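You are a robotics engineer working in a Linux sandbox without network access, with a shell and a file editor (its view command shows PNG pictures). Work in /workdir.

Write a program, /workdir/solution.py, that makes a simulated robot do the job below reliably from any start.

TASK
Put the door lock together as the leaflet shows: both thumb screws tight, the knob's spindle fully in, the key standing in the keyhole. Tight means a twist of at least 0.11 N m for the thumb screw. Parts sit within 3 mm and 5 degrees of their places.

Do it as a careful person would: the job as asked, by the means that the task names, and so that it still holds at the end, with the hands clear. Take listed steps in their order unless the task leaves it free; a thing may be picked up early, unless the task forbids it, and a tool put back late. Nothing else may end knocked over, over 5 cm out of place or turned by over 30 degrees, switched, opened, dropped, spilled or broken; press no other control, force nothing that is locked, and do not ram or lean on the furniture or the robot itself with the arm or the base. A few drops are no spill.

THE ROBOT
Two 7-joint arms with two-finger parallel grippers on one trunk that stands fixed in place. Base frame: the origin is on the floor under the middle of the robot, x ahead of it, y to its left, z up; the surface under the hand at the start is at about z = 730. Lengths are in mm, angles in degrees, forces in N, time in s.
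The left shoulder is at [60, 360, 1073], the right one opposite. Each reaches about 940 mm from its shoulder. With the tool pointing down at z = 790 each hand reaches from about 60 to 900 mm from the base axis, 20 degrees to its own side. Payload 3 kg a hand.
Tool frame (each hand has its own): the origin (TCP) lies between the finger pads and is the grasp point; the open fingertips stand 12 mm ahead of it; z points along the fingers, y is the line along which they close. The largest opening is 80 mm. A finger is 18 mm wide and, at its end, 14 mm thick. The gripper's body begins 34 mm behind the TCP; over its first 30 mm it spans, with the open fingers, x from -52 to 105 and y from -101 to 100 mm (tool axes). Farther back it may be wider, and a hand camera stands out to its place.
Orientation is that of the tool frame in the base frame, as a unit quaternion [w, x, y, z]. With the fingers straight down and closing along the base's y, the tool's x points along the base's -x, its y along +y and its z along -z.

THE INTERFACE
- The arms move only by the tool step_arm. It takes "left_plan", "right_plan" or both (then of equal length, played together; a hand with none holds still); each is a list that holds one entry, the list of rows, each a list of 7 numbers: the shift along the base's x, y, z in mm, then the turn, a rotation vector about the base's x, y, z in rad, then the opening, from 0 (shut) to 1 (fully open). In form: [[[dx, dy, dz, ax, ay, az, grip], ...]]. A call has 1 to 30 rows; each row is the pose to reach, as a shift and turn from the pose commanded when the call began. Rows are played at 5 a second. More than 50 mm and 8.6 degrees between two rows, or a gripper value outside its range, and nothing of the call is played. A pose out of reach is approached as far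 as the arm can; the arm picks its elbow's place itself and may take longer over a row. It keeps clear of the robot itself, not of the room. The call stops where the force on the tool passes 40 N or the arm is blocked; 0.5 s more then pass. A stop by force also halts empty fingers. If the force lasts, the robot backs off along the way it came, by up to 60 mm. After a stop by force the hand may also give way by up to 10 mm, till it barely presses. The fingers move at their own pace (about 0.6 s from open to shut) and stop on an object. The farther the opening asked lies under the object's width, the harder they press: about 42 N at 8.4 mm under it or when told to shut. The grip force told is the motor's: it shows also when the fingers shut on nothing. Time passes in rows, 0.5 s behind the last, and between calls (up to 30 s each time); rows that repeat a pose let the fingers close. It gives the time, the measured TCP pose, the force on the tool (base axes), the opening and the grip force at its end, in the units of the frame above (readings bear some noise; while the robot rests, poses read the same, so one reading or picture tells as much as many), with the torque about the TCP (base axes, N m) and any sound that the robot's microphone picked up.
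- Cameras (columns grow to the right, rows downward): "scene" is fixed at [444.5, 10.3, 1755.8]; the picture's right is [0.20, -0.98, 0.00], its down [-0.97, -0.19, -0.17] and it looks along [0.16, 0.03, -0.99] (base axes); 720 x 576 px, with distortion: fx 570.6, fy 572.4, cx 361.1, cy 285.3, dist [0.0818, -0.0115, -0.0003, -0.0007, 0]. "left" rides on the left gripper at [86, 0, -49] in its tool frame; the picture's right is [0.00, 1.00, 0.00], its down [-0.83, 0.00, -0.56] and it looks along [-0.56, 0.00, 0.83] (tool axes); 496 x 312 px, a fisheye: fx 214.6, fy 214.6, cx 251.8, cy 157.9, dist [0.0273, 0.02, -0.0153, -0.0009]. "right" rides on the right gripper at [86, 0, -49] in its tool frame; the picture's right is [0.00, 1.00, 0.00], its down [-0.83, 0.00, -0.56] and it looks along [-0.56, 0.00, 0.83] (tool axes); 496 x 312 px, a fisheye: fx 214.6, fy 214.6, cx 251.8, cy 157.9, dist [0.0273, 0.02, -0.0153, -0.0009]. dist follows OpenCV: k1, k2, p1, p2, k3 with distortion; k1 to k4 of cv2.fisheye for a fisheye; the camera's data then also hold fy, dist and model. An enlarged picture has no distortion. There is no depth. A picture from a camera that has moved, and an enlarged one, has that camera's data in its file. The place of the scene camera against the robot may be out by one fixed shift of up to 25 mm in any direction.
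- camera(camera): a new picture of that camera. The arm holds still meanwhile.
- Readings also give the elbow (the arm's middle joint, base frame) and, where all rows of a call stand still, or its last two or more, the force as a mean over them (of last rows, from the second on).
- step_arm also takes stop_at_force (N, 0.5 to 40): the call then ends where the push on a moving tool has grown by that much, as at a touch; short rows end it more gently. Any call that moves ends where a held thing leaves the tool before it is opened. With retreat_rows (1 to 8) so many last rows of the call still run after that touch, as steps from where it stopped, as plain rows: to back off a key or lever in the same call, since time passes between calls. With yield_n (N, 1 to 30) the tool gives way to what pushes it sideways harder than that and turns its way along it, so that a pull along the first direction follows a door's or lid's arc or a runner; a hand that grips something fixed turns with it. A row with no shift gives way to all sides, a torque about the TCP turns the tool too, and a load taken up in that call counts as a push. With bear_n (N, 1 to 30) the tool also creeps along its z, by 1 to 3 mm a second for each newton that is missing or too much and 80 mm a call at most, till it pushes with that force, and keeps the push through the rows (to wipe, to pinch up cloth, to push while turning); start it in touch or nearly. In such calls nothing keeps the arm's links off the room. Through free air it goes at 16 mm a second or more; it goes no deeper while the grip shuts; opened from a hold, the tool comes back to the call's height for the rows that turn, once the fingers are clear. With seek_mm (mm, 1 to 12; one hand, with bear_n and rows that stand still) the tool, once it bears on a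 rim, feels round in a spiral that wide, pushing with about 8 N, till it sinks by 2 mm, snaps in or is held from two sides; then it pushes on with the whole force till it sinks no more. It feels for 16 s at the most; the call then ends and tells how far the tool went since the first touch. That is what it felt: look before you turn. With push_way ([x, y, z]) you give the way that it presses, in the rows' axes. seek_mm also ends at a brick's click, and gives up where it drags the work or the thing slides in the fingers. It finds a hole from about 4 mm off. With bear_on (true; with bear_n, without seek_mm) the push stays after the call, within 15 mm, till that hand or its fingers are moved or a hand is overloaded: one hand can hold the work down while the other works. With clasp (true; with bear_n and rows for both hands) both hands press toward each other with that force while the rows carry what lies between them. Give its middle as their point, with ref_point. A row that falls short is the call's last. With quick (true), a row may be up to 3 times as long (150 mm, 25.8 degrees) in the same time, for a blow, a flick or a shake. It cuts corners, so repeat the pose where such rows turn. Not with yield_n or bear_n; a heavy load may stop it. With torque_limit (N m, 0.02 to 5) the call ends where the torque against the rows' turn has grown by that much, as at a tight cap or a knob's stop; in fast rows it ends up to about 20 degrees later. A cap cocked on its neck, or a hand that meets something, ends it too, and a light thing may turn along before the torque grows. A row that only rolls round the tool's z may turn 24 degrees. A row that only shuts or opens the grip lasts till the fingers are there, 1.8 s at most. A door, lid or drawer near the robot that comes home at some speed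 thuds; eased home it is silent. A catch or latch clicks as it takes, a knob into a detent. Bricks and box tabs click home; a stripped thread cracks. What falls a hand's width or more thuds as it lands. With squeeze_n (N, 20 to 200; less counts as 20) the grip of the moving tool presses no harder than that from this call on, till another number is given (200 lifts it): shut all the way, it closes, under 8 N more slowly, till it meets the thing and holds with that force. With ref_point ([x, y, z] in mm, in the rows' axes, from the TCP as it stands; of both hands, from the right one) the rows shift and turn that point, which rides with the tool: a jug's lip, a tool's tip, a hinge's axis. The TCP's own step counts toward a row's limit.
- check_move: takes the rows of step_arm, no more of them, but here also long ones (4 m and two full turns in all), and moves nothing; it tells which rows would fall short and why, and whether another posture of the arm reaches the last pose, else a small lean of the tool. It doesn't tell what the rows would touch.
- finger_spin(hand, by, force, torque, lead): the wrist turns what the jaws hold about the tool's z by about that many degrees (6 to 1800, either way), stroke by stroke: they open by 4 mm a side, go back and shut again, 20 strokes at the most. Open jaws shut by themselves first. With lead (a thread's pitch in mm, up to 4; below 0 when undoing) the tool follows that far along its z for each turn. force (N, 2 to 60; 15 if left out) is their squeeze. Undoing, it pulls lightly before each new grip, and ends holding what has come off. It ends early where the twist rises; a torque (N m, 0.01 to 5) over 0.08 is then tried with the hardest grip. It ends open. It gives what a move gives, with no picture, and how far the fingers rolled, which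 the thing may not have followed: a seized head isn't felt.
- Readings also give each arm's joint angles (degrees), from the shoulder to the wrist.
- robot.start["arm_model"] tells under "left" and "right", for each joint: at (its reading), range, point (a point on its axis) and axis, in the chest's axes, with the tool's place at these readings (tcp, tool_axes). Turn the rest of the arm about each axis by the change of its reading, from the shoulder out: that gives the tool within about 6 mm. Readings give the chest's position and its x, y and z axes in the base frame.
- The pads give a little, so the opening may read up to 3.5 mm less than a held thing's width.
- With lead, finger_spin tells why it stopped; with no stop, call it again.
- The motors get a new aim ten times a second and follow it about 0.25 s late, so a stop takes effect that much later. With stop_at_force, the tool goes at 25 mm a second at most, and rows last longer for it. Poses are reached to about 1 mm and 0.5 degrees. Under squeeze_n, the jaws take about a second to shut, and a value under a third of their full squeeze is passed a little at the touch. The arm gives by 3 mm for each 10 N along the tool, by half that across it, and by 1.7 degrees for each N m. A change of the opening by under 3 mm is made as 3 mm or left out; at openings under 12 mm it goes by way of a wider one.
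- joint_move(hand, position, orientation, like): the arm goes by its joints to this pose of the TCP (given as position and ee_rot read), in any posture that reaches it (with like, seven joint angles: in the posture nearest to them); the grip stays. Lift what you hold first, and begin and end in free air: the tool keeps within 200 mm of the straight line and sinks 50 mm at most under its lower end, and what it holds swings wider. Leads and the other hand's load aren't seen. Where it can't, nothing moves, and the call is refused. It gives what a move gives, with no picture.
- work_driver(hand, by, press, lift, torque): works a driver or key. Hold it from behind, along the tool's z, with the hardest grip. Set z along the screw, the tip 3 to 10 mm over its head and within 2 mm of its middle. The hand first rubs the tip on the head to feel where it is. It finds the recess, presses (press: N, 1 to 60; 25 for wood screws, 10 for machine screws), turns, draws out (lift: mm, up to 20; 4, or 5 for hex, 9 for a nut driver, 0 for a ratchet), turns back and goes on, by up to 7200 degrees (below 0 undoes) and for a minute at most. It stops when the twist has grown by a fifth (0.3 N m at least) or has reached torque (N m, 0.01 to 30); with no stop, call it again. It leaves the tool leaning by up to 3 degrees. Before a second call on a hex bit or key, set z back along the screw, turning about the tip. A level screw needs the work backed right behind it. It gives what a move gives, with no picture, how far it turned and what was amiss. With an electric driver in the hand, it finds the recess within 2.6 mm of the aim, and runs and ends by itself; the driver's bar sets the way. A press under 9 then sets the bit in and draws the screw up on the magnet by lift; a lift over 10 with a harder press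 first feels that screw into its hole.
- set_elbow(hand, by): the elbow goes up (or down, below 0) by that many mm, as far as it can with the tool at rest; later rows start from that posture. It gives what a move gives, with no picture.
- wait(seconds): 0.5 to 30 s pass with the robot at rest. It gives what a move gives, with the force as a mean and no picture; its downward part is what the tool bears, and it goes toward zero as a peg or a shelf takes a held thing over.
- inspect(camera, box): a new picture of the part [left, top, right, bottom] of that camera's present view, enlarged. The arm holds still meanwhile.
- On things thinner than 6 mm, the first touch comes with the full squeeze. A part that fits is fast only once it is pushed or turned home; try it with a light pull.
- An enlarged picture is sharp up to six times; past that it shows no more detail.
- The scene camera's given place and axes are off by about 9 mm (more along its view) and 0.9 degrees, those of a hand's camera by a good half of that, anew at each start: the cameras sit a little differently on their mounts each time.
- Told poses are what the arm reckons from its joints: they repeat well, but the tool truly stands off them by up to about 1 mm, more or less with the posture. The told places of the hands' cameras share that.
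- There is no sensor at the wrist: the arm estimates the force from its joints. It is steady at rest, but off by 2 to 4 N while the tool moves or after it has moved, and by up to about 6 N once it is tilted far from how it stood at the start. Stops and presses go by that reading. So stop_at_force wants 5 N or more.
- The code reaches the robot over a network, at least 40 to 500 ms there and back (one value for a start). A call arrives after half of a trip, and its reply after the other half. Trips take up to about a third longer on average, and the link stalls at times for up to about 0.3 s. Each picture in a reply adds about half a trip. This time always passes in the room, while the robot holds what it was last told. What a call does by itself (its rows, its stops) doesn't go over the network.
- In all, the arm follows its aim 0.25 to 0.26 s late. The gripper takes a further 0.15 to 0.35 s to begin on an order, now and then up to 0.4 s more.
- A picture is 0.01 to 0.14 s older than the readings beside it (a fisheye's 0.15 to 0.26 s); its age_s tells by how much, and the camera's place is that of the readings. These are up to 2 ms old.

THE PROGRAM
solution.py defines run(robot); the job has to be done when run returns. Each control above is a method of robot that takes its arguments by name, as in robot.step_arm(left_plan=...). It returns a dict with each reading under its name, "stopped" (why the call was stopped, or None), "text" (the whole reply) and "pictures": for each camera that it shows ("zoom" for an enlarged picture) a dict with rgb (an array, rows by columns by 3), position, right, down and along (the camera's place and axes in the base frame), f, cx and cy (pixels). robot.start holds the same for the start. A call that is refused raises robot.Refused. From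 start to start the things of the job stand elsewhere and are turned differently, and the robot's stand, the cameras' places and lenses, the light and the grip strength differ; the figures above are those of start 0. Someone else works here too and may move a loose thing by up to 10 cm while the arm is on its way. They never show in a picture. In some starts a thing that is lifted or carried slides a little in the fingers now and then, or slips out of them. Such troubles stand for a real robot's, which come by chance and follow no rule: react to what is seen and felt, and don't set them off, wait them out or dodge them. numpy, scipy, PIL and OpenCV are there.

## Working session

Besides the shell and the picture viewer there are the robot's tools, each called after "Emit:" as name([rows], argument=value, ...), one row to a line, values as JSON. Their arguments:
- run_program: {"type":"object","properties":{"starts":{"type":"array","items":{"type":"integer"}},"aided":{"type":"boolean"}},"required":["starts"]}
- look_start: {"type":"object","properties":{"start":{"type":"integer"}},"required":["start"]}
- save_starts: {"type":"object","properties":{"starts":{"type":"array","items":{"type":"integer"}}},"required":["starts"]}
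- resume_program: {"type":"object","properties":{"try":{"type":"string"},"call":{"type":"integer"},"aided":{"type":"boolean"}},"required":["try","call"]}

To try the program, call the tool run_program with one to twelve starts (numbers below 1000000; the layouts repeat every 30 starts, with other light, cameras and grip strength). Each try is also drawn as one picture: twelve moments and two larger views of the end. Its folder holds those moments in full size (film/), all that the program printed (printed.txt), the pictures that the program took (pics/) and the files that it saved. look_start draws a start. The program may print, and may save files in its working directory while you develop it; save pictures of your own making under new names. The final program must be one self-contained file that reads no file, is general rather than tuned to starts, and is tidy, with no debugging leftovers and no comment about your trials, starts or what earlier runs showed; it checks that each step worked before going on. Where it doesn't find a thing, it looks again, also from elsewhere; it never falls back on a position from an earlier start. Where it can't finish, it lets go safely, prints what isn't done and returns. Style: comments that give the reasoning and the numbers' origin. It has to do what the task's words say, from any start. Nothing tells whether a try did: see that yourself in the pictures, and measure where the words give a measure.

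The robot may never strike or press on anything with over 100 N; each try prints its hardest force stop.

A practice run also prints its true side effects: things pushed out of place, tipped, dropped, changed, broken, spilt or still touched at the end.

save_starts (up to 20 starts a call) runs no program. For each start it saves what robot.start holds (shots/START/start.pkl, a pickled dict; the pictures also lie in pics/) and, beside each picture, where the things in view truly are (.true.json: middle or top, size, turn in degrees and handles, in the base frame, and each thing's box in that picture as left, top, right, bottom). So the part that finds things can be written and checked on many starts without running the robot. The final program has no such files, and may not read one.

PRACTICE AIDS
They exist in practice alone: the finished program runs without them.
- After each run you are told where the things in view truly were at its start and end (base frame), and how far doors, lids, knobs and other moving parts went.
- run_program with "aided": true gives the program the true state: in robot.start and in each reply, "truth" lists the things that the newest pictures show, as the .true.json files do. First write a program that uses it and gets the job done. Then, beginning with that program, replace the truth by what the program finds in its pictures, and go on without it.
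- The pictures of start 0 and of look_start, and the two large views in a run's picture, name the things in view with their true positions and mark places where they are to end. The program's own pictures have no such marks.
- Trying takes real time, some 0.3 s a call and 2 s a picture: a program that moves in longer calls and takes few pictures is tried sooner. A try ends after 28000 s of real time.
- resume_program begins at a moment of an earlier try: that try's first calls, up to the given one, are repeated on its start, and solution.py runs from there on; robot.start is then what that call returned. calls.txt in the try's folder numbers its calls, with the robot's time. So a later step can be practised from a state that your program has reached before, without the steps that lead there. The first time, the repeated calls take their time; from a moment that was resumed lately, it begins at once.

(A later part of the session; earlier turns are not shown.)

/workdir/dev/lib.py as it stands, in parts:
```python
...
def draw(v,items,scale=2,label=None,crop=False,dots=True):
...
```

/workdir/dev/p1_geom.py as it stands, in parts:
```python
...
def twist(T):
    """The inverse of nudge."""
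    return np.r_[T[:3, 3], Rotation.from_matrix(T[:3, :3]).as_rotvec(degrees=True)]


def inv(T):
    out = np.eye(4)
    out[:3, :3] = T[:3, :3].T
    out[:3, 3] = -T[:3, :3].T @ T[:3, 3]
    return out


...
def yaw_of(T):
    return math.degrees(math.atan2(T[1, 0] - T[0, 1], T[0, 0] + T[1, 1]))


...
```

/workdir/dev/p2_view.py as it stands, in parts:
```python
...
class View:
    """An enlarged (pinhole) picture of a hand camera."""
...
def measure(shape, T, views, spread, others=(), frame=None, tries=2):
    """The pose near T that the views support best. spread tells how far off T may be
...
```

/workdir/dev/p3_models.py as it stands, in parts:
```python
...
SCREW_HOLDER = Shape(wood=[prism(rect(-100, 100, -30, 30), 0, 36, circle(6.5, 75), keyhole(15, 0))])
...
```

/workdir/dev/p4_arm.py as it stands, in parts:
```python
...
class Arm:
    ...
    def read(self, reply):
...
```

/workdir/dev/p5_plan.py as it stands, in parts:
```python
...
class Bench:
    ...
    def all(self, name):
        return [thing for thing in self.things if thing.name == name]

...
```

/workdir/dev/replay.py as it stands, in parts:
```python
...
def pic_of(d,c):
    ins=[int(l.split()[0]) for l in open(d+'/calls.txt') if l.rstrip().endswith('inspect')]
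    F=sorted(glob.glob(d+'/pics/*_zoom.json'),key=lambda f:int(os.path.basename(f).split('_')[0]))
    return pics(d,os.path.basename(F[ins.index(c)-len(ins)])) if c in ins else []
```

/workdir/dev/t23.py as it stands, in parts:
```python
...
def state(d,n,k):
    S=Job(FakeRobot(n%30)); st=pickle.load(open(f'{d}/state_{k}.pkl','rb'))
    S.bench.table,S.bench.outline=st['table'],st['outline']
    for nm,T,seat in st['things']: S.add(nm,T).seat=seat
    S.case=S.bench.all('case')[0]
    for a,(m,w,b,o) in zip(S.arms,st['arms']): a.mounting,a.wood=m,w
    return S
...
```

```bash
cd /workdir; cat dev/p7_hands.py dev/p8_job.py
```

```text
# ----------------------------------------------------------------------------
# Handling.
# ----------------------------------------------------------------------------


class Hands(Sight):
    """Takes things, puts them down and puts them into the lock."""

    subject = None  # the thing in work

    def shows_in_hand(self, arm):
        """Measures how the load lies in the fingers, if it can. It can only slide and turn between the pads."""
        thing = arm.load
        own = [arm.own_view(view) for view in arm.look(np.r_[thing.points - 3, thing.points + 3])]
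        others = [(other.shape, inv(arm.T) @ other.T) for other in self.bench.near(thing.points, 5, [thing])
                  if other.depth(thing.points, 6) > 0]
        near, far, frame = (0.5, 0.4, 0.5, 0.6, 1.2, 1.2), (3, 0.7, 3, 1.5, 7, 4), pose(z=6)
        fit = measure(thing.shape, arm.hold, own, near, others, frame, 1)
        slid = measure(thing.shape, arm.hold, own, far, others, frame, 3)
        if gap(slid.T, fit.T, thing.kind.skin) > 1:
            slid = measure(thing.shape, slid.T, own, near, others, frame, 1)
            fit = slid if slid.support > fit.support + 0.06 else fit
        if thing.name in ROUND:
            fit = best_yaw(thing.shape, fit, own, others)
        if fit.support > SURE:
            arm.hold, thing.T = fit.T, arm.T @ fit.T
        return fit.support > SURE

    def check_hold(self, arm):
        if not arm.holds():
            raise Trouble(f"the {arm.load.name} has left the fingers")
        if not self.shows_in_hand(arm):
            raise Trouble(f"the {arm.load.name} does not show in the fingers")

    def check_spindle(self, arm):
        """Measures how the held knob is turned. Its spindle would drag the follower round by any error, so the
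        votes of all pictures since it was taken are added: they share the spindle, but not what lies behind it."""
        facing, votes = spindle_votes(arm.load.T, arm.look(apply(arm.load.T, [(0, 0, 0), (0, 0, 10)]))[0])
        arm.votes = arm.votes + votes
        arm.hold = arm.hold @ pose(yaw=wrap(facing + arm.votes.argmax() / 2, 90))
        arm.load.T = arm.T @ arm.hold

    def check_lock(self, arm, spread):
        """Measures where the lock stands, if the load lets enough of it show."""
        lock = self.lock()
        fit = measure(lock.shape, lock.T, arm.look(lock.points, 0.55), spread, self.occluders(lock.points, lock))
        if fit.support > SURE:
            self.settle(lock, fit.T)
        elif fit.count > 150:
            raise Trouble("the lock is not where it was")

    def trim(self, arm, goal, keys):
        """The pose next to goal that puts keys (tool frame) best. The arm moves in whole
        millimetres and half degrees, so the choice is among those steps from where it stands."""
        turn = np.rint(2 * twist(goal @ inv(arm.T))[3:]) / 2
        options = []
        for yaw in (0, -0.5, 0.5):
            T = pose(*arm.T[:3, 3]) @ nudge(np.r_[0, 0, 0, turn + [0, 0, yaw]]) @ pose(*-arm.T[:3, 3]) @ arm.T
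            T = pose(*np.rint((apply(goal, keys) - apply(T, keys)).mean(0))) @ T
            options.append((np.square(apply(goal, keys) - apply(T, keys))[:, :2].sum() + 0.04 * abs(yaw), T))
        return min(options, key=lambda option: option[0])[1]

    def reach_around(self, thing, move):
        """Looks at the thing from two heights on the way down, and brings the open fingers around it."""
        arm, grasp, planned, self.subject = move.arm, move.grasp, thing.T, thing
        self.use(arm)
        low = max(28, thing.points[:, 2].max() + 8 + TIP - (thing.T @ grasp.T)[2, 3])
        tilt = 0.3 if tilt_of(thing.T) < 1.5 and thing.name not in ("cover", "key") else 1.5
        views = []
        for height, spread in ((low + 85, (3, 3, 2.5 * tilt, tilt, tilt, 3)), (low, (1, 1, 1, tilt, tilt, 1.5))):
            self.travel(arm, arm.within_reach(raised(thing.T @ grasp.T, height)), min(OPEN, move.opening + 20))
            views += arm.look(np.r_[thing.points - 8, thing.points + 8])
            if not self.locate(thing, views, spread, 3) or gap(thing.T, planned, thing.kind.skin) > 7:
                raise Trouble(f"the {thing.name} is not where it was")
        goal = self.trim(arm, thing.T @ grasp.T, np.array([(0, -10, 8), (0, 10, 8)]))
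        arm.opening = move.opening
        arm.play(arm.between(arm.T, raised(goal, low)) + [raised(goal, low)] * 3)
        if arm.lower(goal, 5) > 2:
            raise Trouble(f"the fingers met something on the way down to the {thing.name}")

    def take(self, thing, move):
        """Grips the thing, lifts it a little and sees how it lies in the fingers."""
        arm, grasp = move.arm, move.grasp
        self.reach_around(thing, move)
        hold = inv(arm.T) @ thing.T
        arm.open_to(0)
        if not -4.5 < arm.width - grasp.width < 2.5 or arm.width < 0.2:
            raise Trouble(f"the fingers closed to {arm.width:.1f} mm, not on the {thing.name}")
        # Closing has centred it between the pads, and a round thing also in their grooves.
        x, y, _ = apply(hold @ grasp.T, [0, 0, 6])
        arm.grab(thing, pose(-x if thing.kind.axis and not grasp.leans else 0, -y) @ hold)
        thing.seat = None
        for giver in self.arms:
            if giver is not arm and giver.load is thing:
                giver.load = None
                giver.open_to(40)
                giver.reach(giver.T @ pose(z=-110), step=15)
                self.park(giver)
        arm.reach(raised(arm.T, 14), step=4)
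        arm.reach(raised(arm.T, max(0, self.bench.depth(thing.points, 2, [thing]) + 8)), step=6)
        self.check_hold(arm)

    def let_go(self, arm, width, side=1.5):
        arm.load = None
        arm.open_to(width + 2 * side)
        if tilt_of(arm.T) < 132:  # a hand that lies flat has the thing over its fingers
            arm.reach(arm.T @ pose(z=-28), step=6)
        self.rise(arm)

    def rise(self, arm):
        """Straight up, till the fingers are well over the thing in work."""
        arm.reach(raised(arm.T, np.clip(self.subject.points[:, 2].max() + 8 + TIP - arm.T[2, 3], 30, 60)), step=8)

    def set_down(self, move):
        """Puts the load on the table at the move's goal. If it is to tip over there, sees how it has come to lie."""
        arm, thing, tips = move.arm, move.arm.load, tilt_of(move.goal) > 1
        if tips:  # here the hand's pose has to be as planned, not the thing's
            move.goal = move.goal @ move.grasp.T @ arm.hold
            move.goal = raised(move.goal, max(0, self.bench.table - apply(move.goal, thing.shape.points)[:, 2].min()))
        self.travel(arm, raised(move.goal, 20) @ inv(arm.hold))
        self.check_hold(arm)
        goal = raised(move.goal, move.drop) @ inv(arm.hold)
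        arm.reach(raised(goal, 18))
        if arm.lower(goal, 3) > 3.5 and arm.holds():
            self.add("something", pose(*apply(move.goal, thing.shape.middle)[:2], self.bench.table))
            raise Trouble(f"something lies where the {thing.name} was to go")
        self.settle(thing, move.goal)
        self.let_go(arm, move.grasp.width, 3)
        if tips:
            self.find_again(thing)

    def offer(self, arm):
        """The key cannot be stood on the table. So the hand that has picked it up holds it upright for the other.
        It points across, since a level hand that points ahead has its wrist's joints at their ends; and it stays
        230 mm up, where the wrist (which may hang 145 mm under the tool's axis) clears the tallest part."""
        x, y, _ = inv(arm.hold)[:3, 2]
        goal = pose(640, 0, self.bench.table + 230, -100 * arm.side - math.degrees(math.atan2(y, x))) @ inv(arm.hold)
        arm.reach(arm.within_reach(raised(arm.T, goal[2, 3] - arm.T[2, 3])), goal, step=30)
        self.check_hold(arm)

    def insert(self, move, seat):
        """Lowers the load into its seat (a pose in the case's frame), still holding it. Where it lands
        on a rim, it feels for the way in. Failing that, it is lifted and tried again, then a little to each side."""
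        arm, thing = move.arm, move.arm.load

        def tool(height, aside=(0, 0)):
            return raised(self.case.T @ pose(*aside) @ seat, height) @ inv(arm.hold)

        def check(spread, free=True):
            self.check_hold(arm)
            if free and thing.name == "knob":
                self.check_spindle(arm)
            self.check_lock(arm, spread)

        clear = max(0, self.bench.depth(apply(self.case.T @ seat, thing.kind.skin), 4, [thing])) + 4
        self.travel(arm, arm.within_reach(tool(clear + 15)))
        check((2, 2, 1, 0.15, 0.15, 1))
        for aside in ((0, 0), (0, 0), *circle(0.7, n=4)):
            arm.reach(tool(clear), step=15)
            check((0.4, 0.4, 0.4, 0.1, 0.1, 0.3))
            held = Grasp(inv(arm.hold), move.grasp.width)
            if gap(held.T, move.grasp.T, FINGER_POINTS) > 1.5:
                release = self.bench.release(arm, thing, held, self.case.T @ seat, thing.kind.drops)
                if not release:
                    raise Trouble(f"the {thing.name} has slid too far in the fingers")
                move.drop = release[1]
            goal = self.trim(arm, tool(move.drop, aside), apply(arm.hold, thing.kind.keys))
            arm.go(raised(goal, round(arm.T[2, 3] - goal[2, 3])))
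            landed = arm.lower(goal, 2) > 2
            if landed:  # pictures and arm together can miss by more than the 0.7 mm of play; this may drag the case a little
                arm.play([arm.T] * 2, bear_n=7, seek_mm=2, push_way=[0, 0, -1])
            check((3, 3, 0.4, 0.1, 0.1, 1.5) if landed else (0.6, 0.6, 0.4, 0.1, 0.1, 0.5), free=False)
            over = apply(inv(self.case.T) @ thing.T, thing.kind.keys) - apply(seat, thing.kind.keys)
            if over[:, 2].max() < max(move.drop + 1.3, 2.5):  # whatever a part can land on is 3 mm high or more
                return
            arm.reach(raised(arm.T, max(0, clear - over[:, 2].min())), step=4)
        raise Trouble(f"the {thing.name} does not go in")


# ----------------------------------------------------------------------------
# The job.
# ----------------------------------------------------------------------------

# A screw meets its thread with the tip 18.8 mm up, and is home at 14.5 mm. The thread is M5 x 0.8.
THREAD, HOME, PITCH = 18.8, 14.5, 0.8
# N m: a fifth over the 0.11 asked for; or only just over it, should the pads slip on the head before that.
TIGHT, JUST_TIGHT = 0.13, 0.115
# The leaflet's steps: each part with its seat in the case's frame.
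STEPS = [("dead bolt", pose(27.7, -13, FLOOR)), *(("lever", pose(*PIVOT, FLOOR + 2.85 * k)) for k in (1, 2, 3)),
         ("latch bolt", pose(52.3, 34.1, FLOOR)), ("follower", pose(*HUB, FLOOR)), ("spring", pose(*SPRING_PIN, FLOOR)),
         ("cover", pose(z=RIM)), *(("thumb screw", pose(*at, THREAD - 0.5)) for at in BOSSES),
         ("knob", pose(*HUB, 6.1)), ("key", pose(*KEYHOLE, FLOOR))]
INSIDE, ON_TOP = range(0, 7), range(3, 7)  # the steps under the cover; those of them whose parts stay in sight


class Job(Hands):
    def __init__(self, robot):
        super().__init__(robot)
        self.fitted = {}  # the number of each step that is done, and its part
        self.attempt = 0  # how often the present step has been tried before
        self.place = None  # where the case was put for the work

    def persist(self, step, *arguments):
        """Repeats a step till it tells that it is done; after trouble, finds out how things stand first."""
        troubled, last, self.bench.unrest = False, "it does not come right", 0
        for self.attempt in range(15):
            try:
                if troubled:
                    self.recover()
                troubled = False
                if step(*arguments):
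                    return
            except (Trouble, IndexError, ValueError) as trouble:  # the last two: nothing at all found in a picture
                self.bench.unrest += 2 * (self.attempt > 0)
                troubled, last = True, trouble
                print(f"Trying again: {trouble}.")
        raise Stuck(last)

    def put_away(self, arm):
        """Sets the load down on a free place near by."""
        thing = arm.load
        self.use(arm)
        arm.reach(raised(arm.T, max(0, self.bench.depth(thing.points, 2, [thing]) + 8)), step=5)
        held = Move(0, arm, Grasp(inv(arm.hold), arm.gripped + 1), 0)
        move = (thing.kind.lies is None and self.bench.detour(thing, [held], thing.middle)) or self.bench.righting(thing, [held])
        if not move:
            raise Stuck(f"there is no place to set the {thing.name} down")
        if self.shows_in_hand(arm):
            return self.set_down(move)
        # It has turned in the fingers and may hang down: so it is carried high, and lowered till it touches.
        goal, high = move.goal @ move.grasp.T, self.bench.table + 110 + thing.shape.radius
        arm.reach(*(arm.within_reach(raised(T, high - T[2, 3])) for T in (arm.T, goal)))
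        arm.lower(goal, 5)
        self.let_go(arm, arm.gripped, 4)

    def recover(self):
        """Empties the hands, then makes sure of the thing in work and of the lock."""
        for arm in sorted(self.arms, key=Arm.holds):
            if arm.holds():
                self.put_away(arm)
            elif arm.T[2, 3] < self.bench.table + 330:  # low enough to have its fingers around something
                arm.load = None
                arm.open_to(max(arm.width + 5, arm.opening))
                arm.go(raised(arm.T, 40), step=8)
            arm.load = None
        if self.subject:
            for thing in dict.fromkeys([self.lock(), self.subject]):
                self.find_again(thing)

    def get_bearings(self):
        """Calibrates both cameras and finds the things."""
        self.case, self.bench.things, shots, views = None, [], {}, []
        for arm in self.arms:
            self.use(arm)
            shots[arm] = self.see_fingers(arm)
            views += self.survey(arm)
        self.case, heights = self.add("case", self.find_case(views)[0]), []
        for arm in self.arms[::-1]:
            if not self.calibrate(arm, shots[arm]):
                raise Trouble("the case does not show from near by")
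            heights.append(self.case.T[2, 3])
        self.bench.table = float(np.mean(heights))
        self.find_parts(views)
        return True

    def set_aside(self, thing, place):
        """Takes a loose part off another, or out of the room that the work at place needs."""
        bench = self.bench
        bench.reserved = Thing("workplace", place)
        move = bench.detour(thing, bench.takes(thing), thing.middle) or bench.righting(thing, bench.takes(thing))
        bench.reserved = None
        if not move:
            raise Stuck(f"there is no place to set the {thing.name} aside")
        self.take(thing, move)
        self.set_down(move)

    def find_missing(self):
        """Searches again for a part that the first look missed; it may lie under the cover."""
        missing = [name for name in LOOSE if not self.bench.all(name)]
        if missing:
            T = self.search(missing[0])
            if T is None:
                self.set_aside(self.bench.all("cover")[0], self.bench.all("cover")[0].T)
                T = self.search(missing[0])
            if T is None:
                raise Stuck(f"the {missing[0]} cannot be found")
            self.add(missing[0], T)
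        return len(missing) < 2

    def make_room(self):
        """Takes the cover off any part that it lies on, and brings the case where both hands reach all of it."""
        bench, case, cover = self.bench, self.case, self.bench.all("cover")[0]
        place, blocking = bench.workplace(case)
        if place is None:
            raise Stuck("there is no room to work")
        if any(cover.depth(thing.points, 0) > 0 for thing in bench.things if thing.name in LOOSE and thing is not cover):
            blocking = [cover]
        if blocking:
            self.set_aside(blocking[0], place)
            return False
        if place is not case.T:
            move = bench.cheapest(case, bench.takes(case)[:10], [place], [0])
            if not move:
                raise Trouble("the case cannot be brought to its place")
            self.take(case, move)
            self.set_down(move)
            self.check_lock(move.arm, (2, 2, 1, 0.15, 0.15, 1))
        self.place = case.T
        return True

    def sits(self, thing, seat):
        """Whether a part is well within the 3 mm and 5 degrees allowed; if so, it is noted as part of the lock."""
        off = twist(inv(self.case.T @ seat) @ thing.T)
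        off[5] *= len(thing.kind.turns) == 1  # a round part's yaw does not show
        # No part can sink under its seat: what reads so is the picture's error along the line of sight.
        lean = 5 if thing.name == "key" else 3.5  # the key is free to lean in its hole
        if norm(off[:2]) < 2 and -3 < off[2] < 2 and norm(off[3:]) < lean and abs(off[5]) < 3:
            thing.seat = seat @ pose(*off[:2], 0, off[5])
            thing.T = self.case.T @ thing.seat
        return thing.seat is not None

    def install(self, name, seat):
        """One go at a step: the part into its seat, or else to a place where it can be taken better."""
        if self.lock() is self.case and gap(self.case.T, self.place, self.case.kind.keys) > 25:  # someone has moved it
            self.make_room()
            return False
        bench, goals = self.bench, [self.case.T @ seat @ pose(yaw=turn) for turn in KINDS[name].turns]
        loose = [thing for thing in bench.all(name) if thing.seat is None]
        if any(self.sits(thing, seat) for thing in loose):
            return True
        # A part that has ended up on the lock comes first: it is in the way of the others.
        loose = [thing for thing in loose if bench.covers(self.case, self.case.T, [thing])] or loose
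        routes = [route for route in ((*bench.route(thing, goals), thing) for thing in loose) if route[0]]
        if not routes:
            raise Stuck(f"no hand can bring the {name} to its place")
        move, final, thing = min(routes, key=lambda route: route[0].cost + 5 * (not route[1]))
        arm = move.arm
        self.take(thing, move)
        if not final:
            if move.goal is None:
                self.offer(arm)
            else:
                self.set_down(move)
            return False
        if name == "knob":  # only now does it show how the spindle is turned
            self.check_spindle(arm)
            move = bench.cheapest(thing, [Move(0, arm, Grasp(inv(arm.hold), move.grasp.width), 0)], goals, [0])
            if not move:
                raise Trouble("the knob cannot be put in as it is held")
        seat = inv(self.case.T) @ move.goal
        self.insert(move, seat)
        self.let_go(arm, move.grasp.width)
        self.check_lock(arm, (0.6, 0.6, 0.5, 0.1, 0.1, 0.5))
        thing.T = self.case.T @ seat
        if not self.locate(thing, arm.look(np.r_[thing.points - 3, thing.points + 3]), (1, 1, 1, 1, 1, 3), 3):
            raise Trouble(f"the {name} does not show in its seat")
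        return self.sits(thing, seat)

    def screw_height(self, arm, screw):
        """Measures how high a screw stands in its hole, from the hand above it."""
        self.check_lock(arm, (2, 2, 0.5, 0.1, 0.1, 1.5))
        views = arm.look(np.r_[screw.points - 4, screw.points + 4])
        fit = measure(SCREW, screw.T, views, (0.2, 0.2, 2.5, 0.3, 0.3, 0.1), self.occluders(screw.points, screw))
        if fit.support < SURE:
            screw.seat = None
            raise Stuck("a thumb screw has left its hole")
        screw.seat = pose(*screw.seat[:2, 3], (inv(self.case.T) @ fit.T)[2, 3])
        screw.T = self.case.T @ screw.seat
        return screw.seat[2, 3]

    def tighten(self, screw):
        """One go at turning a screw home: done when the wrist has felt the twist and the head is seen to be down."""
        self.subject = screw
        moves = [move for move in self.bench.takes(screw) if not move.grasp.leans]
        if not moves:
            raise Stuck("no hand can reach a thumb screw")
        move = min(moves, key=lambda move: move.cost + abs(move.arm.roll(screw.T @ move.grasp.T)[0]) / 60
                   + norm(move.arm.T[:3, 3] - screw.middle) / 200)
        arm = move.arm
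        self.use(arm)
        self.travel(arm, raised(screw.T @ move.grasp.T, 30), 26)
        upright = hand_at((0, 0, 0), lean_and_heading(arm.T)[1])
        height = self.screw_height(arm, screw)
        goal = self.trim(arm, pose(*apply(screw.T, move.grasp.T[:3, 3])) @ upright, np.zeros((1, 3)))
        arm.go(raised(goal, 30))
        if arm.lower(goal, 5) > 2:
            raise Trouble("the fingers met something on the way down to a thumb screw")
        # A turn more than it should take; no more, since slipping pads climb off the head.
        left, stopped = 360 * (max(0, height - HOME) / PITCH + 1), None
        while left > 30 and not stopped:
            arm.call("finger_spin", hand=arm.name, by=float(min(left, 900)), lead=PITCH,
                     torque=TIGHT if self.attempt < 4 else JUST_TIGHT)
            left -= max(arm.reply["fingers rolled"], 90)
            stopped = arm.reply["stopped"]
        felt = "torque asked for" in str(stopped)
        arm.opening = max(arm.width, 24)
        self.rise(arm)
        height = self.screw_height(arm, screw)
        return felt and height < HOME + 1.2

    def carry_out(self, step):
        name, seat = STEPS[step]
        self.persist(self.install, name, seat)
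        part = next(thing for thing in self.bench.all(name) if thing.seat is not None and thing not in self.fitted.values())
        if name == "thumb screw":
            self.persist(self.tighten, part)
        self.fitted[step] = part

    def complete(self, steps):
        for step in steps:
            if step not in self.fitted:
                self.carry_out(step)

    def review(self, steps):
        """Looks the lock over from two sides, since one step may have shifted another's part.
        Where a part shows better somewhere off its seat, or not at all, its step is open again."""
        lock = self.subject = self.lock()
        parts = {step: self.fitted[step] for step in steps if step in self.fitted}
        views = self.close_views(np.vstack([thing.points for thing in (lock, *parts.values())]), 2, 220, widest=0.46)
        if not self.locate(lock, views, LEVEL):
            raise Trouble("the lock is not where it was")
        for step, part in parts.items():
            others = self.occluders(part.points, part)
            there, off = (measure(part.shape, part.T, views, spread, others, tries=3)
                          for spread in ((0.6, 0.6, 0.4, 0.4, 0.4, 0.8), (3, 3, 0.5, 0.4, 0.4, 5)))
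            if part.name in ROUND:
                off = best_yaw(part.shape, off, views, others, ALL_TURNS)
            shifted = gap(off.T, part.T, part.kind.skin) > 2.5 and off.support > there.support + 0.08
            if shifted or max(there.support, off.support) < 0.8 * SURE:
                print(f"The {part.name} seems to be off its seat.")
                part.seat, self.subject = None, self.fitted.pop(step)
                self.find_again(part)
        return True

    def assemble(self):
        self.complete(INSIDE)
        self.persist(self.review, ON_TOP)
        self.complete(range(len(STEPS)))

    def run(self):
        for step in (self.get_bearings, self.find_missing, self.make_room):
            self.persist(step)
        self.assemble()

    def withdraw(self):
        """Lets go of what is still held, as low as it will go, and takes both hands away."""
        for arm in self.arms:
            try:
                if arm.holds():
                    arm.lower(raised(arm.T, self.bench.table - arm.T[2, 3]), 4)
                    self.let_go(arm, arm.width, 4)
                arm.load = None
                self.park(arm)
            except Trouble as trouble:
                print(f"While withdrawing: {trouble}.")


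def run(robot):
    job = Job(robot)
    try:
        job.run()
        print("The lock is put together.")
    except Stuck as reason:
        left = [name for step, (name, _) in enumerate(STEPS) if step not in job.fitted]
        print(f"Stopped, because {reason}. Not done: {', '.join(left) or 'the last look at the lock'}.")
    finally:
        job.withdraw()
```

```bash
cd /workdir; ls runs | tail -12; grep -v '  fit' runs/039_start151/log.txt | awk '/take key|key/ {f=1} f' | tail -90 | cut -c1-220
```

```text
036_start127
036_start129
037_start121
037_start123
038_start121
038_start123
038_start127
038_start132
039_start151
039_start154
039_start157
039_start166
[1293s c714] TROUBLE injected drop
[1300s c718] find again cover [668.72  46.   757.73]
[1312s c724] found again cover [667.47  46.22 757.67] tilt 0
[1312s c724]     truth [668.0, 46.0, 758.0] tilt 0 off 0.7
[1312s c724] find again knob [643.68 -18.67 833.66]
[1318s c725] unwind left 270
[1324s c726] unwound 6
[1358s c745] examined knob [ 597.68 -160.67  746.02] -> [ 597.1  -161.42  745.34] tilt 71 s 0.63
[1358s c745] found again knob [ 597.1  -161.42  745.34] tilt 71
[1358s c745]     truth [597.0, -161.0, 746.0] tilt 71 off 0.8
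[1358s c745] == knob right cost 4.7 at [ 597. -161.  745.] tilt 71 grasp [ 0.98 -0.28 62.83] [ 19.  69.   0. -16.] 55.2 0.5 wind 36
[1382s c754] set_down knob [636. -82. 730.] tilt 0
[1399s c762] == knob left cost 0.0 at [636. -82. 767.] tilt 0 grasp [-0.   0.  60.3] [ 0. -0.  0.  0.] 55.2 0 wind 6
[1405s c763] unwind right 93
[1408s c764] unwound 7
[1422s c774] spindle 85.5 room yaw 176.1
[1422s c774] insert knob
[1428s c776]   held [-36.83  14.3   53.56  -0.4    0.18  -0.48] None
[1428s c777] spindle 85.0 room yaw -91.2
[1430s c780]   held [-36.11  15.39  38.31  -0.05  -0.14   0.17] None
[1430s c781] spindle 85.5 room yaw -89.7
[1436s c784]   held [-35.69  15.35   6.84  -0.02   0.07   0.74] None
[1440s c790] seated knob [ 0.15  0.26  0.57  0.03 -0.06 -0.12]
[1440s c790] ## checkpoint 11 call 790
[1440s c790] == key right cost 0.0 at [ 674. -307.  773.] tilt 0 grasp [-0.  -0.  64.5] [ 0. -0.  0. 90.] 13.0 0 wind 7
[1460s c801] insert key
[1464s c804] DROP key [ 663. -208.  821.] share 0.18
[1467s c806] TROUBLE injected drop
[1470s c808] find again cover [667.    45.44 757.3 ]
[1484s c814] found again cover [667.15  45.67 757.07] tilt 0
[1484s c814]     truth [668.0, 46.0, 758.0] tilt 0 off 1.3
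[1484s c814] find again key [ 663.23 -207.79  846.07]
[1491s c815] unwind left 66
[1492s c816] unwound 4
[1529s c835] examined key [ 673.23 -183.79  789.49] -> [ 662.16 -175.31  742.81] tilt 86 s 0.62
[1529s c835] found again key [ 662.16 -175.31  742.81] tilt 86
[1529s c835]     truth [662.0, -175.0, 743.0] tilt 88 off 0.4
[1529s c835] == key right cost 12.3 at [ 662. -175.  743.] tilt 86 grasp [ 0.03 -2.15 39.2 ] [ 86.   1.   0. -89.] 12 2.5 wind 33
[1552s c842] TROUBLE the fingers closed to 7.6 mm, not on the key
[1558s c846] find again cover [667.15  45.67 757.07]
[1573s c852] found again cover [667.1   45.81 756.78] tilt 0
[1573s c852]     truth [668.0, 46.0, 758.0] tilt 0 off 1.5
[1573s c852] find again key [ 661.66 -174.87  743.05]
[1579s c853] unwind left 108
[1582s c854] unwound 1
[1596s c861] examined key [ 661.66 -174.87  743.05] -> [ 661.82 -175.03  743.9 ] tilt 88 s 0.6
[1596s c861] found again key [ 661.82 -175.03  743.9 ] tilt 88
[1596s c861]     truth [661.0, -174.0, 743.0] tilt 88 off 1.6
[1596s c861] == key right cost 8.7 at [ 662. -175.  744.] tilt 88 grasp [ 0.01 -3.97 36.85] [ 61.   0.   0. -90.] 12 0 wind 0
[1619s c868] TROUBLE the fingers closed to 7.6 mm, not on the key
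[1623s c870] find again cover [667.1   45.81 756.78]
[1638s c876] found again cover [667.27  45.56 756.82] tilt 0
[1638s c876]     truth [668.0, 46.0, 758.0] tilt 0 off 1.5
[1638s c876] find again key [ 661.53 -174.08  742.37]
[1644s c877] unwind left 112
[1647s c878] unwound 1
[1661s c885] examined key [ 661.53 -174.08  742.37] -> [ 661.49 -174.71  743.47] tilt 88 s 0.6
[1706s c904] examined key [ 661.53 -176.08  739.  ] -> [ 661.73 -174.57  742.96] tilt 88 s 0.6
[1706s c904] found again key [ 661.73 -174.57  742.96] tilt 88
[1706s c904]     truth [661.0, -174.0, 743.0] tilt 88 off 0.9
[1706s c904] == key right cost 10.8 at [ 662. -175.  743.] tilt 88 grasp [ 0.01 -2.62 36.81] [ 61.   0.   0. -90.] 12 0 wind 7
[1729s c911] TROUBLE the fingers closed to 7.6 mm, not on the key
[1733s c913] find again cover [667.27  45.56 756.82]
[1748s c919] found again cover [667.03  45.61 756.73] tilt 0
[1748s c919]     truth [668.0, 46.0, 758.0] tilt 0 off 1.6
[1748s c919] find again key [ 661.32 -173.69  742.36]
[1754s c920] unwind left 109
[1756s c921] unwound 0
[1771s c928] examined key [ 661.32 -173.69  742.36] -> [ 661.69 -174.85  743.89] tilt 89 s 0.64
[1771s c928] found again key [ 661.69 -174.85  743.89] tilt 89
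[1771s c928]     truth [661.0, -175.0, 743.0] tilt 88 off 1.1
[1771s c928] == key right cost 21.7 at [ 662. -175.  744.] tilt 89 grasp [-5.14  8.2  81.04] [-66. -16.  -0.  71.] 15.415144604805704 2.5 wind 9
[1799s c937] set_down key [ 585. -478.  732.] tilt 58
[1818s c945] find again key [ 609.88 -497.6   752.67]
[1834s c952] examined key [ 609.88 -497.6   752.67] -> [ 613.92 -495.35  734.64] tilt 89 s 0.68
[1834s c952] found again key [ 613.92 -495.35  734.64] tilt 89
[1834s c952]     truth [614.0, -495.0, 734.0] tilt 89 off 0.7
[1834s c952] == key right cost 6.9 at [ 614. -495.  735.] tilt 89 grasp [-8.14  1.85 24.47] [-20. -87.  -0. -13.] 15.0 0 wind 5
[1859s c961] offer right
[1873s c965]   held [  45.8   -27.05  230.8    -0.34   -0.15 -157.25] None
[1873s c965] offered [639.92  -0.04 960.15] tilt 0.4 [14.3, 36.1, -0.5, 101.0, 92.4, 86.7, -136.7]
[1873s c965] == key left cost 4.9 at [640.  -0. 998.] tilt 0 grasp [-0.   0.  64.5] [ -0.  -0.  -0. -90.] 13.0 0 wind 0
[1896s c977]   held [  45.82  -27.7   243.28   -0.87    0.48 -158.82] None
[1896s c977] insert key
[1906s c980]   held [  9.   -33.12  43.22   0.04  -0.08   0.22] None
[1908s c984]   held [  7.45 -32.81  27.91   0.29  -0.05  -0.3 ] None
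[1914s c989]   held [  8.23 -33.3    3.24  -0.35  -0.17   0.75] None
[1920s c1000] seated key [ 0.3  -0.39  0.28  0.03 -0.    0.63]
[1926s c1001] unwind left 111
[1928s c1002] unwound 1
```

```bash
cd /workdir; cat dev/hooks.py | head -120; cat dev/ckpt.py | head -60
```

```text
# ---- dev only ----
import pickle, os, time
np.set_printoptions(precision=2, suppress=True, linewidth=200)
LOG = open('log.txt', 'w'); COUNT = [0]; CLOCK = [0]
def log(*a):
    print(f'[{CLOCK[0]:.0f}s c{CALLS[0]}]', *a, file=LOG, flush=True)
CALLS = [0]
class Spy:
    def __init__(s, robot): s._r = robot; s.start = robot.start; s.Refused = robot.Refused
    def __getattr__(s, name):
        f = getattr(s._r, name)
        def g(**kw):
            r = f(**kw); CALLS[0] += 1; CLOCK[0] = r.get('t', CLOCK[0])
            if r.get('truth'): s.truth = r['truth']
            if name == 'finger_spin': log('  keys', [k for k in r if not k.startswith(('left', 'right'))]) if CALLS[0] % 50 == 0 or not hasattr(Spy, 'seen') else 0; Spy.seen = 1
            extra = [l for l in r['text'].split('\n') if not l.startswith(('t:', 'left_', 'right_', 'chest', 'left joints', 'right joints')) and l.strip()]
            if extra and name != 'inspect': log('  !', name, {k: v for k, v in kw.items() if 'plan' not in k}, ' | '.join(extra).replace('; the commanded pose now lies on the row\'s line, as far along as the tool got', '')[:400])
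            return r
        return g
def name_of(shape): return next((k.name for k in KINDS.values() if k.shape is shape), 'other')
_measure = measure
def measure(shape, T, views, spread, others=(), frame=None, tries=2):
    fit = _measure(shape, T, views, spread, others, frame, tries)
    fr = pose(*apply(T, shape.middle)) if frame is None else frame
    COUNT[0] += 1
    sd = np.sqrt(np.diag(np.linalg.inv(fit.information + np.diag(1 / np.square(spread)))))
    log(f'  fit {COUNT[0]} {name_of(shape)} {"hand" if views[0].told is MOUNT else ""} v{len(views)} n{fit.count} s{fit.support:.2f} d', twist(inv(fr) @ fit.T @ inv(T) @ fr), 'sd', sd)
    v = max(views[-4:], key=lambda v: len(v.samples(shape, fit.T, (), 12)[0]) * v.f); im = cv2.resize(v.rgb[:, :, ::-1], None, fx=1.5, fy=1.5, interpolation=cv2.INTER_CUBIC)
    p, d = v.samples(shape, fit.T, others, 5)
    for q in v.pixels(apply(inv(v.camera) @ fit.T, p)): cv2.circle(im, tuple(np.int32(((q + .5) * 1.5 - .5) * 16)), 10, (255, 0, 255), -1, cv2.LINE_AA, 4)
    cv2.putText(im, f'{COUNT[0]} {name_of(shape)} {fit.support:.2f}', (5, 20), 0, 0.7, (255, 0, 0), 2)
    os.makedirs('fits', exist_ok=True); cv2.imwrite(f'fits/{COUNT[0]:03d}.jpg', im)
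    return fit
def true_things(truth, table=730):
    names = {'lock case': 'case', 'lock lever': 'lever', 'square-holed follower': 'follower', 'latch spring': 'spring', 'lock cover': 'cover', 'door knob': 'knob', 'iron key': 'key'}
    out = []
    for t in truth:
        n = names.get(t['name'], t['name'])
        if n not in KINDS: continue
        sh = KINDS[n].shape; z = t['foot_top_z'][0]
        out.append(Thing(n, pose(*t['centre'][:2], z, t['yaw']) @ pose(*-sh.middle[:2])))
    return out

def wrap_method(cls, name, before=None, after=None):
    f = getattr(cls, name)
    def g(s, *a, **k):
        if before: before(s, *a, **k)
        r = f(s, *a, **k)
        if after: after(s, r, *a, **k)
        return r
    setattr(cls, name, g)
def _exc(s, *a): Exception.__init__(s, *a); log(type(s).__name__.upper(), *a)
Trouble.__init__ = _exc; Stuck.__init__ = _exc
wrap_method(Job, 'take', lambda s, t, m: log('==', t.name, m.arm.name, 'cost', round(m.cost, 1), 'at', t.middle.round(), 'tilt', round(tilt_of(t.T)), 'grasp', m.grasp.T[:3, 3], np.round(np.r_[lean_and_heading(m.grasp.T)]), m.opening, m.drop, 'wind', round(m.arm.winding())))
wrap_method(Job, 'set_down', lambda s, m: log('set_down', m.arm.load.name, m.goal[:3, 3].round(), 'tilt', round(tilt_of(m.goal))))
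wrap_method(Job, 'insert', lambda s, m, seat: log('insert', m.arm.load.name))
wrap_method(Job, 'check_hold', None, lambda s, r, arm: s.case and norm((arm.load.middle - s.case.middle)[:2]) < 90 and log('  held', twist(inv(s.case.T) @ arm.load.T), arm.reply['stopped']))
wrap_method(Job, 'sits', lambda s, t, seat: norm((inv(s.case.T @ seat) @ t.T)[:3, 3]) < 30 and log('seated', t.name, twist(inv(s.case.T @ seat) @ t.T)))
wrap_method(Job, 'screw_height', None, lambda s, r, *a: log('screw', round(r, 2), s.case.T[:2, 3], round(yaw_of(s.case.T), 1)))
wrap_method(Job, 'examine', None, lambda s, r, n, T, t: log('examined', n, apply(T, KINDS[n].shape.middle), '->', apply(r.T, KINDS[n].shape.middle), 'tilt', round(tilt_of(r.T)), 's', round(r.support, 2)))
wrap_method(Job, 'find_again', lambda s, t: log('find again', t.name, t.middle), lambda s, r, t: log('found again', t.name, t.middle, 'tilt', round(tilt_of(t.T))))
wrap_method(Job, 'calibrate', None, lambda s, r, arm, shots: log('calibrated', arm.name, twist(arm.mounting), s.case.T[:3, 3], round(yaw_of(s.case.T), 1), r))
wrap_method(Job, 'find_parts', None, lambda s, r, v: log('found', [(t.name, t.middle.round().tolist(), round(yaw_of(t.T))) for t in s.bench.things]))
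wrap_method(Bench, 'workplace', None, lambda s, r, c: r[0] is not None and log('workplace', r[0][:2, 3], round(yaw_of(r[0])), [b.name for b in r[1]]))
wrap_method(Job, 'carry_out', lambda s, step: save_state(s, step))
wrap_method(Job, 'review', lambda s, steps: log('review', steps))
wrap_method(Arm, 'unwind', lambda s: log('unwind', s.name, round(s.winding())), lambda s, r: log('unwound', round(s.winding())))
wrap_method(Job, 'check_spindle', None, lambda s, r, arm: log('spindle', arm.votes.argmax() / 2, 'room yaw', round(yaw_of(arm.load.T), 1)))
_run = run
def run(robot): _run(Spy(robot))
# dev checkpoints: state saved before each step, for resume_program
def save_state(job, tag):
    st=dict(table=job.bench.table, outline=job.bench.outline, things=[(t.name,t.T,t.seat) for t in job.bench.things],
            arms=[(a.mounting,a.wood,a.bias,a.opening) for a in job.arms], calls=CALLS[0], t=CLOCK[0], fitted={k: job.bench.things.index(t) for k, t in job.fitted.items()})
    pickle.dump(st,open(f'state_{tag}.pkl','wb')); log('## checkpoint',tag,'call',CALLS[0])
def load_state(job, st):
    job.bench.table, job.bench.outline = st['table'], st['outline']
    for n,T,seat in st['things']: job.add(n,T).seat=seat
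    job.case=job.bench.all('case')[0]; job.place=job.case.T
    for a,(m,w,b,o) in zip(job.arms,st['arms']): a.mounting,a.wood,a.bias,a.opening=m,w,b,o; a.read(job.robot.start)
    CALLS[0]=st['calls']; job.fitted={k: job.bench.things[i] for k, i in st.get('fitted', {}).items()}
def resumed(robot, start):
    spy=Spy(robot); old=pickle.load(open(start,'rb'))
    spy.start={**old, **robot.start, 'pictures': old['pictures']}
    return spy
```

```bash
cd /workdir; ls runs/039_start151/ ; ls runs/039_start151/pics | tail -130 | head -130 | tr '\n' ' '; grep -n -E '^ *(79[0-9]|80[0-9]|83[5-9]|84[0-9]|92[89]|93[0-9]|94[0-5])\b' runs/039_start151/calls.txt | cut -c1-160 | head -70
```

```text
calls.txt
film
film.png
fits
log.txt
pics
printed.txt
solution.py
state_0.pkl
state_1.pkl
state_10.pkl
state_11.pkl
state_2.pkl
state_3.pkl
state_4.pkl
state_5.pkl
state_6.pkl
state_7.pkl
state_8.pkl
state_9.pkl
825_zoom.json 825_zoom.png 830_zoom.json 830_zoom.png 831_zoom.json 831_zoom.png 834_zoom.json 834_zoom.png 835_zoom.json 835_zoom.png 836_zoom.json 836_zoom.png 838_zoom.json 838_zoom.png 839_zoom.json 839_zoom.png 840_zoom.json 840_zoom.png 842_zoom.json 842_zoom.png 843_zoom.json 843_zoom.png 844_zoom.json 844_zoom.png 847_zoom.json 847_zoom.png 848_zoom.json 848_zoom.png 851_zoom.json 851_zoom.png 853_zoom.json 853_zoom.png 859_zoom.json 859_zoom.png 869_zoom.json 869_zoom.png 872_zoom.json 872_zoom.png 876_zoom.json 876_zoom.png 877_zoom.json 877_zoom.png 878_zoom.json 878_zoom.png 879_zoom.json 879_zoom.png 883_zoom.json 883_zoom.png 884_zoom.json 884_zoom.png 885_zoom.json 885_zoom.png 886_zoom.json 886_zoom.png 889_zoom.json 889_zoom.png 892_zoom.json 892_zoom.png 894_zoom.json 894_zoom.png 896_zoom.json 896_zoom.png 898_zoom.json 898_zoom.png 908_zoom.json 908_zoom.png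 911_zoom.json 911_zoom.png 916_zoom.json 916_zoom.png 919_zoom.json 919_zoom.png 921_zoom.json 921_zoom.png 923_zoom.json 923_zoom.png 925_zoom.json 925_zoom.png 933_zoom.json 933_zoom.png 936_zoom.json 936_zoom.png 940_zoom.json 940_zoom.png 943_zoom.json 943_zoom.png 945_zoom.json 945_zoom.png 948_zoom.json 948_zoom.png 949_zoom.json 949_zoom.png 950_zoom.json 950_zoom.png 951_zoom.json 951_zoom.png 954_zoom.json 954_zoom.png 955_zoom.json 955_zoom.png 956_zoom.json 956_zoom.png 957_zoom.json 957_zoom.png 960_zoom.json 960_zoom.png 963_zoom.json 963_zoom.png 965_zoom.json 965_zoom.png 967_zoom.json 967_zoom.png 969_zoom.json 969_zoom.png 977_zoom.json 977_zoom.png 980_zoom.json 980_zoom.png 984_zoom.json 984_zoom.png 988_zoom.json 988_zoom.png 990_zoom.json 990_zoom.png 992_zoom.json 992_zoom.png 994_zoom.json 994_zoom.png 999_zoom.json 999_zoom.png 790:790 1440.8 s inspect
791:791 1445.2 s step_arm
792:792 1448.5 s step_arm
793:793 1448.6 s inspect
794:794 1450.7 s step_arm
795:795 1450.8 s inspect
796:796 1452.5 s step_arm
797:797 1454.9 s step_arm
798:798 1456.2 s step_arm
799:799 1458.0 s step_arm
800:800 1460.1 s step_arm
801:801 1460.3 s inspect
802:802 1461.7 s step_arm
803:803 1463.0 s step_arm
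804:804 1464.1 s step_arm
805:805 1465.1 s step_arm
806:806 1466.6 s step_arm
807:807 1468.1 s step_arm
808:808 1470.1 s step_arm
809:809 1473.2 s step_arm
835:835 1529.2 s inspect
836:836 1543.9 s step_arm
837:837 1544.2 s inspect
838:838 1546.3 s step_arm
839:839 1546.5 s inspect
840:840 1548.2 s step_arm
841:841 1550.6 s step_arm
842:842 1551.9 s step_arm
843:843 1553.0 s step_arm
844:844 1555.0 s step_arm
845:845 1556.3 s step_arm
846:846 1558.3 s step_arm
847:847 1561.9 s step_arm
848:848 1565.5 s step_arm
849:849 1565.7 s inspect
928:928 1770.9 s inspect
929:929 1789.0 s step_arm
930:930 1789.1 s inspect
931:931 1791.2 s step_arm
932:932 1791.3 s inspect
933:933 1793.0 s step_arm
934:934 1795.2 s step_arm
935:935 1796.7 s step_arm
936:936 1798.6 s step_arm
937:937 1798.7 s inspect
938:938 1805.7 s step_arm
939:939 1808.2 s step_arm
940:940 1808.3 s inspect
941:941 1809.6 s step_arm
942:942 1812.1 s step_arm
943:943 1813.9 s step_arm
944:944 1816.0 s step_arm
945:945 1817.9 s step_arm
```

```bash
cd /workdir; sed -n 1,80p dev/lib.py; sed -n 1,40p dev/t23.py; cat runs/039_start151/pics/830_zoom.json | head -c 700
```

```text
import sys,pickle,glob,json,time,types
sys.path.insert(0,'/workdir/dev')
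import os
for f in ('p1_geom','p2_view','p3_models','p4_arm','p5_plan','p6_find','p7_hands','p8_job'):
    if os.path.exists(f'/workdir/dev/{f}.py'): exec(compile(open(f'/workdir/dev/{f}.py').read(),f,'exec'))
from montage import montage
np.set_printoptions(precision=2,suppress=True,linewidth=200)
def pics(d,pat='*_zoom.json'):
    out=[]
    for f in sorted(glob.glob(d+'/pics/'+pat)):
        p=json.load(open(f)); p['rgb']=cv2.imread(f[:-4]+'png')[:,:,::-1].copy(); p['file']=f; out.append(p)
    return out
def fakearm(n): return types.SimpleNamespace(name=n,mounting=np.eye(4))
def survey(n,wide=False):
    d=[d for k in ('009','011','012','013') for d in glob.glob(f'/workdir/runs/{k}_start{n}')][0]
    A=[fakearm('left'),fakearm('right')]
    V=[View(p,A[i//10]) for i,p in enumerate(pics(d)) if wide or p['f']>500]
    if os.path.exists(f'/workdir/dev/cal/{n}.pkl'):
        for a,x in zip(A,pickle.load(open(f'/workdir/dev/cal/{n}.pkl','rb'))): a.mounting=nudge(x)
    for a in A: a.wood=np.median(np.vstack([colour(v.tone[::8,::8]).reshape(-1,3) for v in V if v.arm is a]),0)
    return V
def truth(n):
    out={}
    for c in ('scene','left','right'):
        for x in json.load(open(f'/workdir/shots/{n}/pics/000_{c}.true.json'))['things']: out[(x['name'],tuple(x['centre']))]=x
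    return list(out.values())
def draw(v,items,scale=2,label=None,crop=False,dots=True):
    im=cv2.resize(v.rgb[:,:,::-1],None,fx=scale,fy=scale,interpolation=cv2.INTER_CUBIC); U=[]
    for k,(shape,T) in enumerate(items):
        p,d=v.samples(shape,T,[x for j,x in enumerate(items) if j!=k],spacing=4)
        uv=v.pixels(apply(inv(v.camera)@T,p)); U.append(uv)
        for p in uv if dots else []: cv2.circle(im,tuple(np.int32(((p+0.5)*scale-0.5)*16)),10,[(255,0,0),(0,0,255),(0,200,0),(255,0,255)][k%4],-1,cv2.LINE_AA,4)
    if crop and len(U[0]):
        lo=np.maximum(U[0].min(0)-15,0)*scale; hi=(U[0].max(0)+15)*scale; im=im[int(lo[1]):int(hi[1]),int(lo[0]):int(hi[0])].copy()
    if label is not None: cv2.putText(im,str(label),(5,20),0,0.6,(255,0,0),2)
    return im
def true_things(truth):
    names = {'lock case': 'case', 'lock lever': 'lever', 'square-holed follower': 'follower', 'latch spring': 'spring', 'lock cover': 'cover', 'door knob': 'knob', 'iron key': 'key','lock leaflet':'leaflet'}
    out = []
    for t in truth:
        n = names.get(t['name'], t['name'])
        if n not in KINDS: continue
        sh = KINDS[n].shape; z = t['foot_top_z'][0]
        T=pose(*t['centre'][:2], z, t['yaw']) @ pose(*-sh.middle[:2])
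        if n=='leaflet': T=pose(*t['centre'][:2], z, t['yaw']+90) @ pose(*-sh.middle[:2])
        if t['tilt']>2:
            if n=='knob': T=pose(*t['centre'], t['yaw'],t['tilt']) @ pose(*-sh.middle)
            else: T=pose(*t['centre'], t['yaw']) @ pose(*-sh.middle)
        out.append(Thing(n,T))
    return out
class FakeRobot:
    def __init__(s,n): s.start=pickle.load(open(f'/workdir/shots/{n}/start.pkl','rb'))
def plot(B,extra=(),scale=0.45):
    im=np.full((int(700*scale),int(1400*scale),3),255,np.uint8)
    px=lambda P:np.int32(np.c_[700-P[:,1],1150-P[:,0]]*scale)
    if B.outline is not None: cv2.polylines(im,[px(B.outline.reshape(-1,2))],True,(0,150,0))
    for t,c in [(t,(0,0,0)) for t in B.things]+[(t,(0,0,255)) for t in extra]:
        for q in px(t.points): 
            if 0<=q[1]<im.shape[0] and 0<=q[0]<im.shape[1]: im[q[1],q[0]]=c
    return im
exec(open('/workdir/dev/replay.py').read())
def state(d,n,k):
    S=Job(FakeRobot(n%30)); st=pickle.load(open(f'{d}/state_{k}.pkl','rb'))
    S.bench.table,S.bench.outline=st['table'],st['outline']
    for nm,T,seat in st['things']: S.add(nm,T).seat=seat
    S.case=S.bench.all('case')[0]
    for a,(m,w,b,o) in zip(S.arms,st['arms']): a.mounting,a.wood=m,w
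    return S
if __name__=='__main__':
  ims=[]
  for n in map(int,sys.argv[1:]):
    d=f'/workdir/runs/033_start{n}'; S=state(d,n,7); txt=open(d+'/log.txt').read()
    c=int(re.search(r'c(\d+)\] seated spring',txt).group(1)); side=re.findall(r'== spring (\w+)',txt)[-1]
    arm=S.arms[side=='right']; sp=S.bench.all('spring')[0]
    v=View(pic_of(d,c)[0],arm); vs=[View(p,arm) for k in range(c-6,c) for p in pic_of(d,k)]; vs=[w for w in vs if norm(w.told[:3,3]-v.told[:3,3])<0.5]
    S.locate(S.case,vs,LEVEL); seat=S.case.T@STEPS[6][1]; oth=S.occluders(sp.points,sp)
    print(n,'views',len(vs))
    for yaw in range(-4,7):
        f=refine(SPRING,seat@pose(yaw=yaw),[v],np.array([1,1,0.7,0.3,0.3,0.05]),seat,others=oth)
        print('  ',yaw,round(f.support,3),twist(inv(seat)@f.T))
        if yaw in (1,4): ims.append(draw(v,[(SPRING,f.T)],3,f'{n} {yaw}',True))
  for k,im in enumerate(ims): cv2.imwrite(f'/workdir/out/s{k}.png',im)
{"position": [719.1, -80.4, 852.9], "right": [0.0177, -0.9998, -0.0011], "down": [-0.825, -0.0152, 0.5649], "along": [-0.5648, -0.0091, -0.8252], "f": 571.1, "cx": 265.4, "cy": -16.2, "age_s": 0.161}
```

```bash
cd /workdir; cat dev/replay.py | head -30; cat > dev/t46.py <<'E'
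exec(open('/workdir/dev/t23.py').read().split("if __name__")[0])
d='/workdir/runs/039_start151'; S=state(d,151,11); H=S.bench.all('screw holder')[0]; print(H.T[:3,3],yaw_of(H.T))
ims=[]
for c in (793,795,801,820,823,824,828,831,835,837,839,861,864,885,904,928,930,932,937,940,952):
    for p in pic_of(d,c):
        arm=min(S.arms,key=lambda a: 0) ; best=None
        for arm in S.arms:
            v=View(p,arm); f=measure(SCREW_HOLDER,H.T,[v],(8,8,0.5,0.2,0.2,3),tries=3)
            if best is None or f.support>best[0].support: best=f,v
        f,v=best
        print(c,f.count,round(f.support,2),twist(inv(H.T)@f.T))
        if c in (795,801,835,837,839,861,932,937): ims.append(draw(v,[(SCREW_HOLDER,H.T)],1,c))
cv2.imwrite('/workdir/out/h.png',np.vstack([np.hstack(ims[:4]),np.hstack(ims[4:8])]))
E
OMP_NUM_THREADS=1 python3 dev/t46.py
```

```text
import re
exec(open('/workdir/dev/lib.py').read())
def log(*a): pass
def save_state(*a): pass
def replay(d,n):
    """Job with the run's mountings, and the first survey's views"""
    S=Job(FakeRobot(n%30)); txt=open(d+'/log.txt').read()
    for a in S.arms:
        a.mounting=nudge([float(x) for x in re.search(rf'calibrated {a.name} \[([^\]]*)\]',txt).group(1).split()])
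    P=pics(d,"0[0-4]?_zoom.json"); V=[View(p,S.arms[i//11]) for i,p in enumerate(P[:22]) if i%11>=3]
    for a in S.arms: a.wood=np.median(np.vstack([colour(v.tone[::8,::8]).reshape(-1,3) for v in V if v.arm is a]),0)
    return S,V,P
def mosaic(S,V,h=4,area=(480,1000,-680,680)):
    ch=Chart(V,S.bench.table,area); W,H=ch.size*2; tot=np.zeros((H,W,3),np.float32); cnt=np.zeros((H,W),np.float32)
    for v in V:
        r=ch.rectified(v,h)
        if r:
            (i,j),tone,mask=r; tot[2*j:2*j+mask.shape[0],2*i:2*i+mask.shape[1]]+=(np.exp(tone)-25)*mask[...,None]; cnt[2*j:2*j+mask.shape[0],2*i:2*i+mask.shape[1]]+=mask
    return np.uint8(np.clip(tot/np.maximum(cnt,0.5)[...,None],0,255))[:,:,::-1].copy(),ch
def pic_of(d,c):
    ins=[int(l.split()[0]) for l in open(d+'/calls.txt') if l.rstrip().endswith('inspect')]
    F=sorted(glob.glob(d+'/pics/*_zoom.json'),key=lambda f:int(os.path.basename(f).split('_')[0]))
    return pics(d,os.path.basename(F[ins.index(c)-len(ins)])) if c in ins else []
[ 678.79 -292.75  729.52] -108.52536133241767
793 303 0.76 [-2.92  0.38 -0.35 -0.09  0.02  0.66]
795 277 0.58 [-2.1   0.14 -0.16 -0.04 -0.    0.7 ]
801 172 0.5 [-2.36 -0.25 -0.04 -0.01  0.    0.61]
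820 0 0.0 [0. 0. 0. 0. 0. 0.]
824 45 0.91 [ 1.44  4.1  -0.01 -0.01 -0.    0.63]
835 281 0.6 [-2.74  1.06 -0.01 -0.03  0.05  0.61]
837 136 0.76 [-2.68  0.56  0.04 -0.02  0.01  0.62]
839 119 0.54 [-4.66 -8.7  -0.01 -0.    0.01  0.52]
861 140 0.88 [-2.84  1.04  0.01 -0.01  0.01  0.72]
885 138 0.88 [-2.8   0.81  0.01 -0.01  0.01  0.78]
904 140 0.88 [-2.77  1.06  0.01 -0.01  0.01  0.74]
928 140 0.88 [-3.13  0.93  0.01 -0.01  0.01  0.79]
930 127 0.79 [-5.58 -2.77  0.    0.   -0.01  0.75]
932 127 0.81 [ -4.11 -16.05  -0.16  -0.    -0.04  -3.95]
937 225 0.62 [18.34 -6.12  0.09  0.01  0.02 -4.21]
940 0 0.0 [0. 0. 0. 0. 0. 0.]
952 0 0.0 [0. 0. 0. 0. 0. 0.]
```

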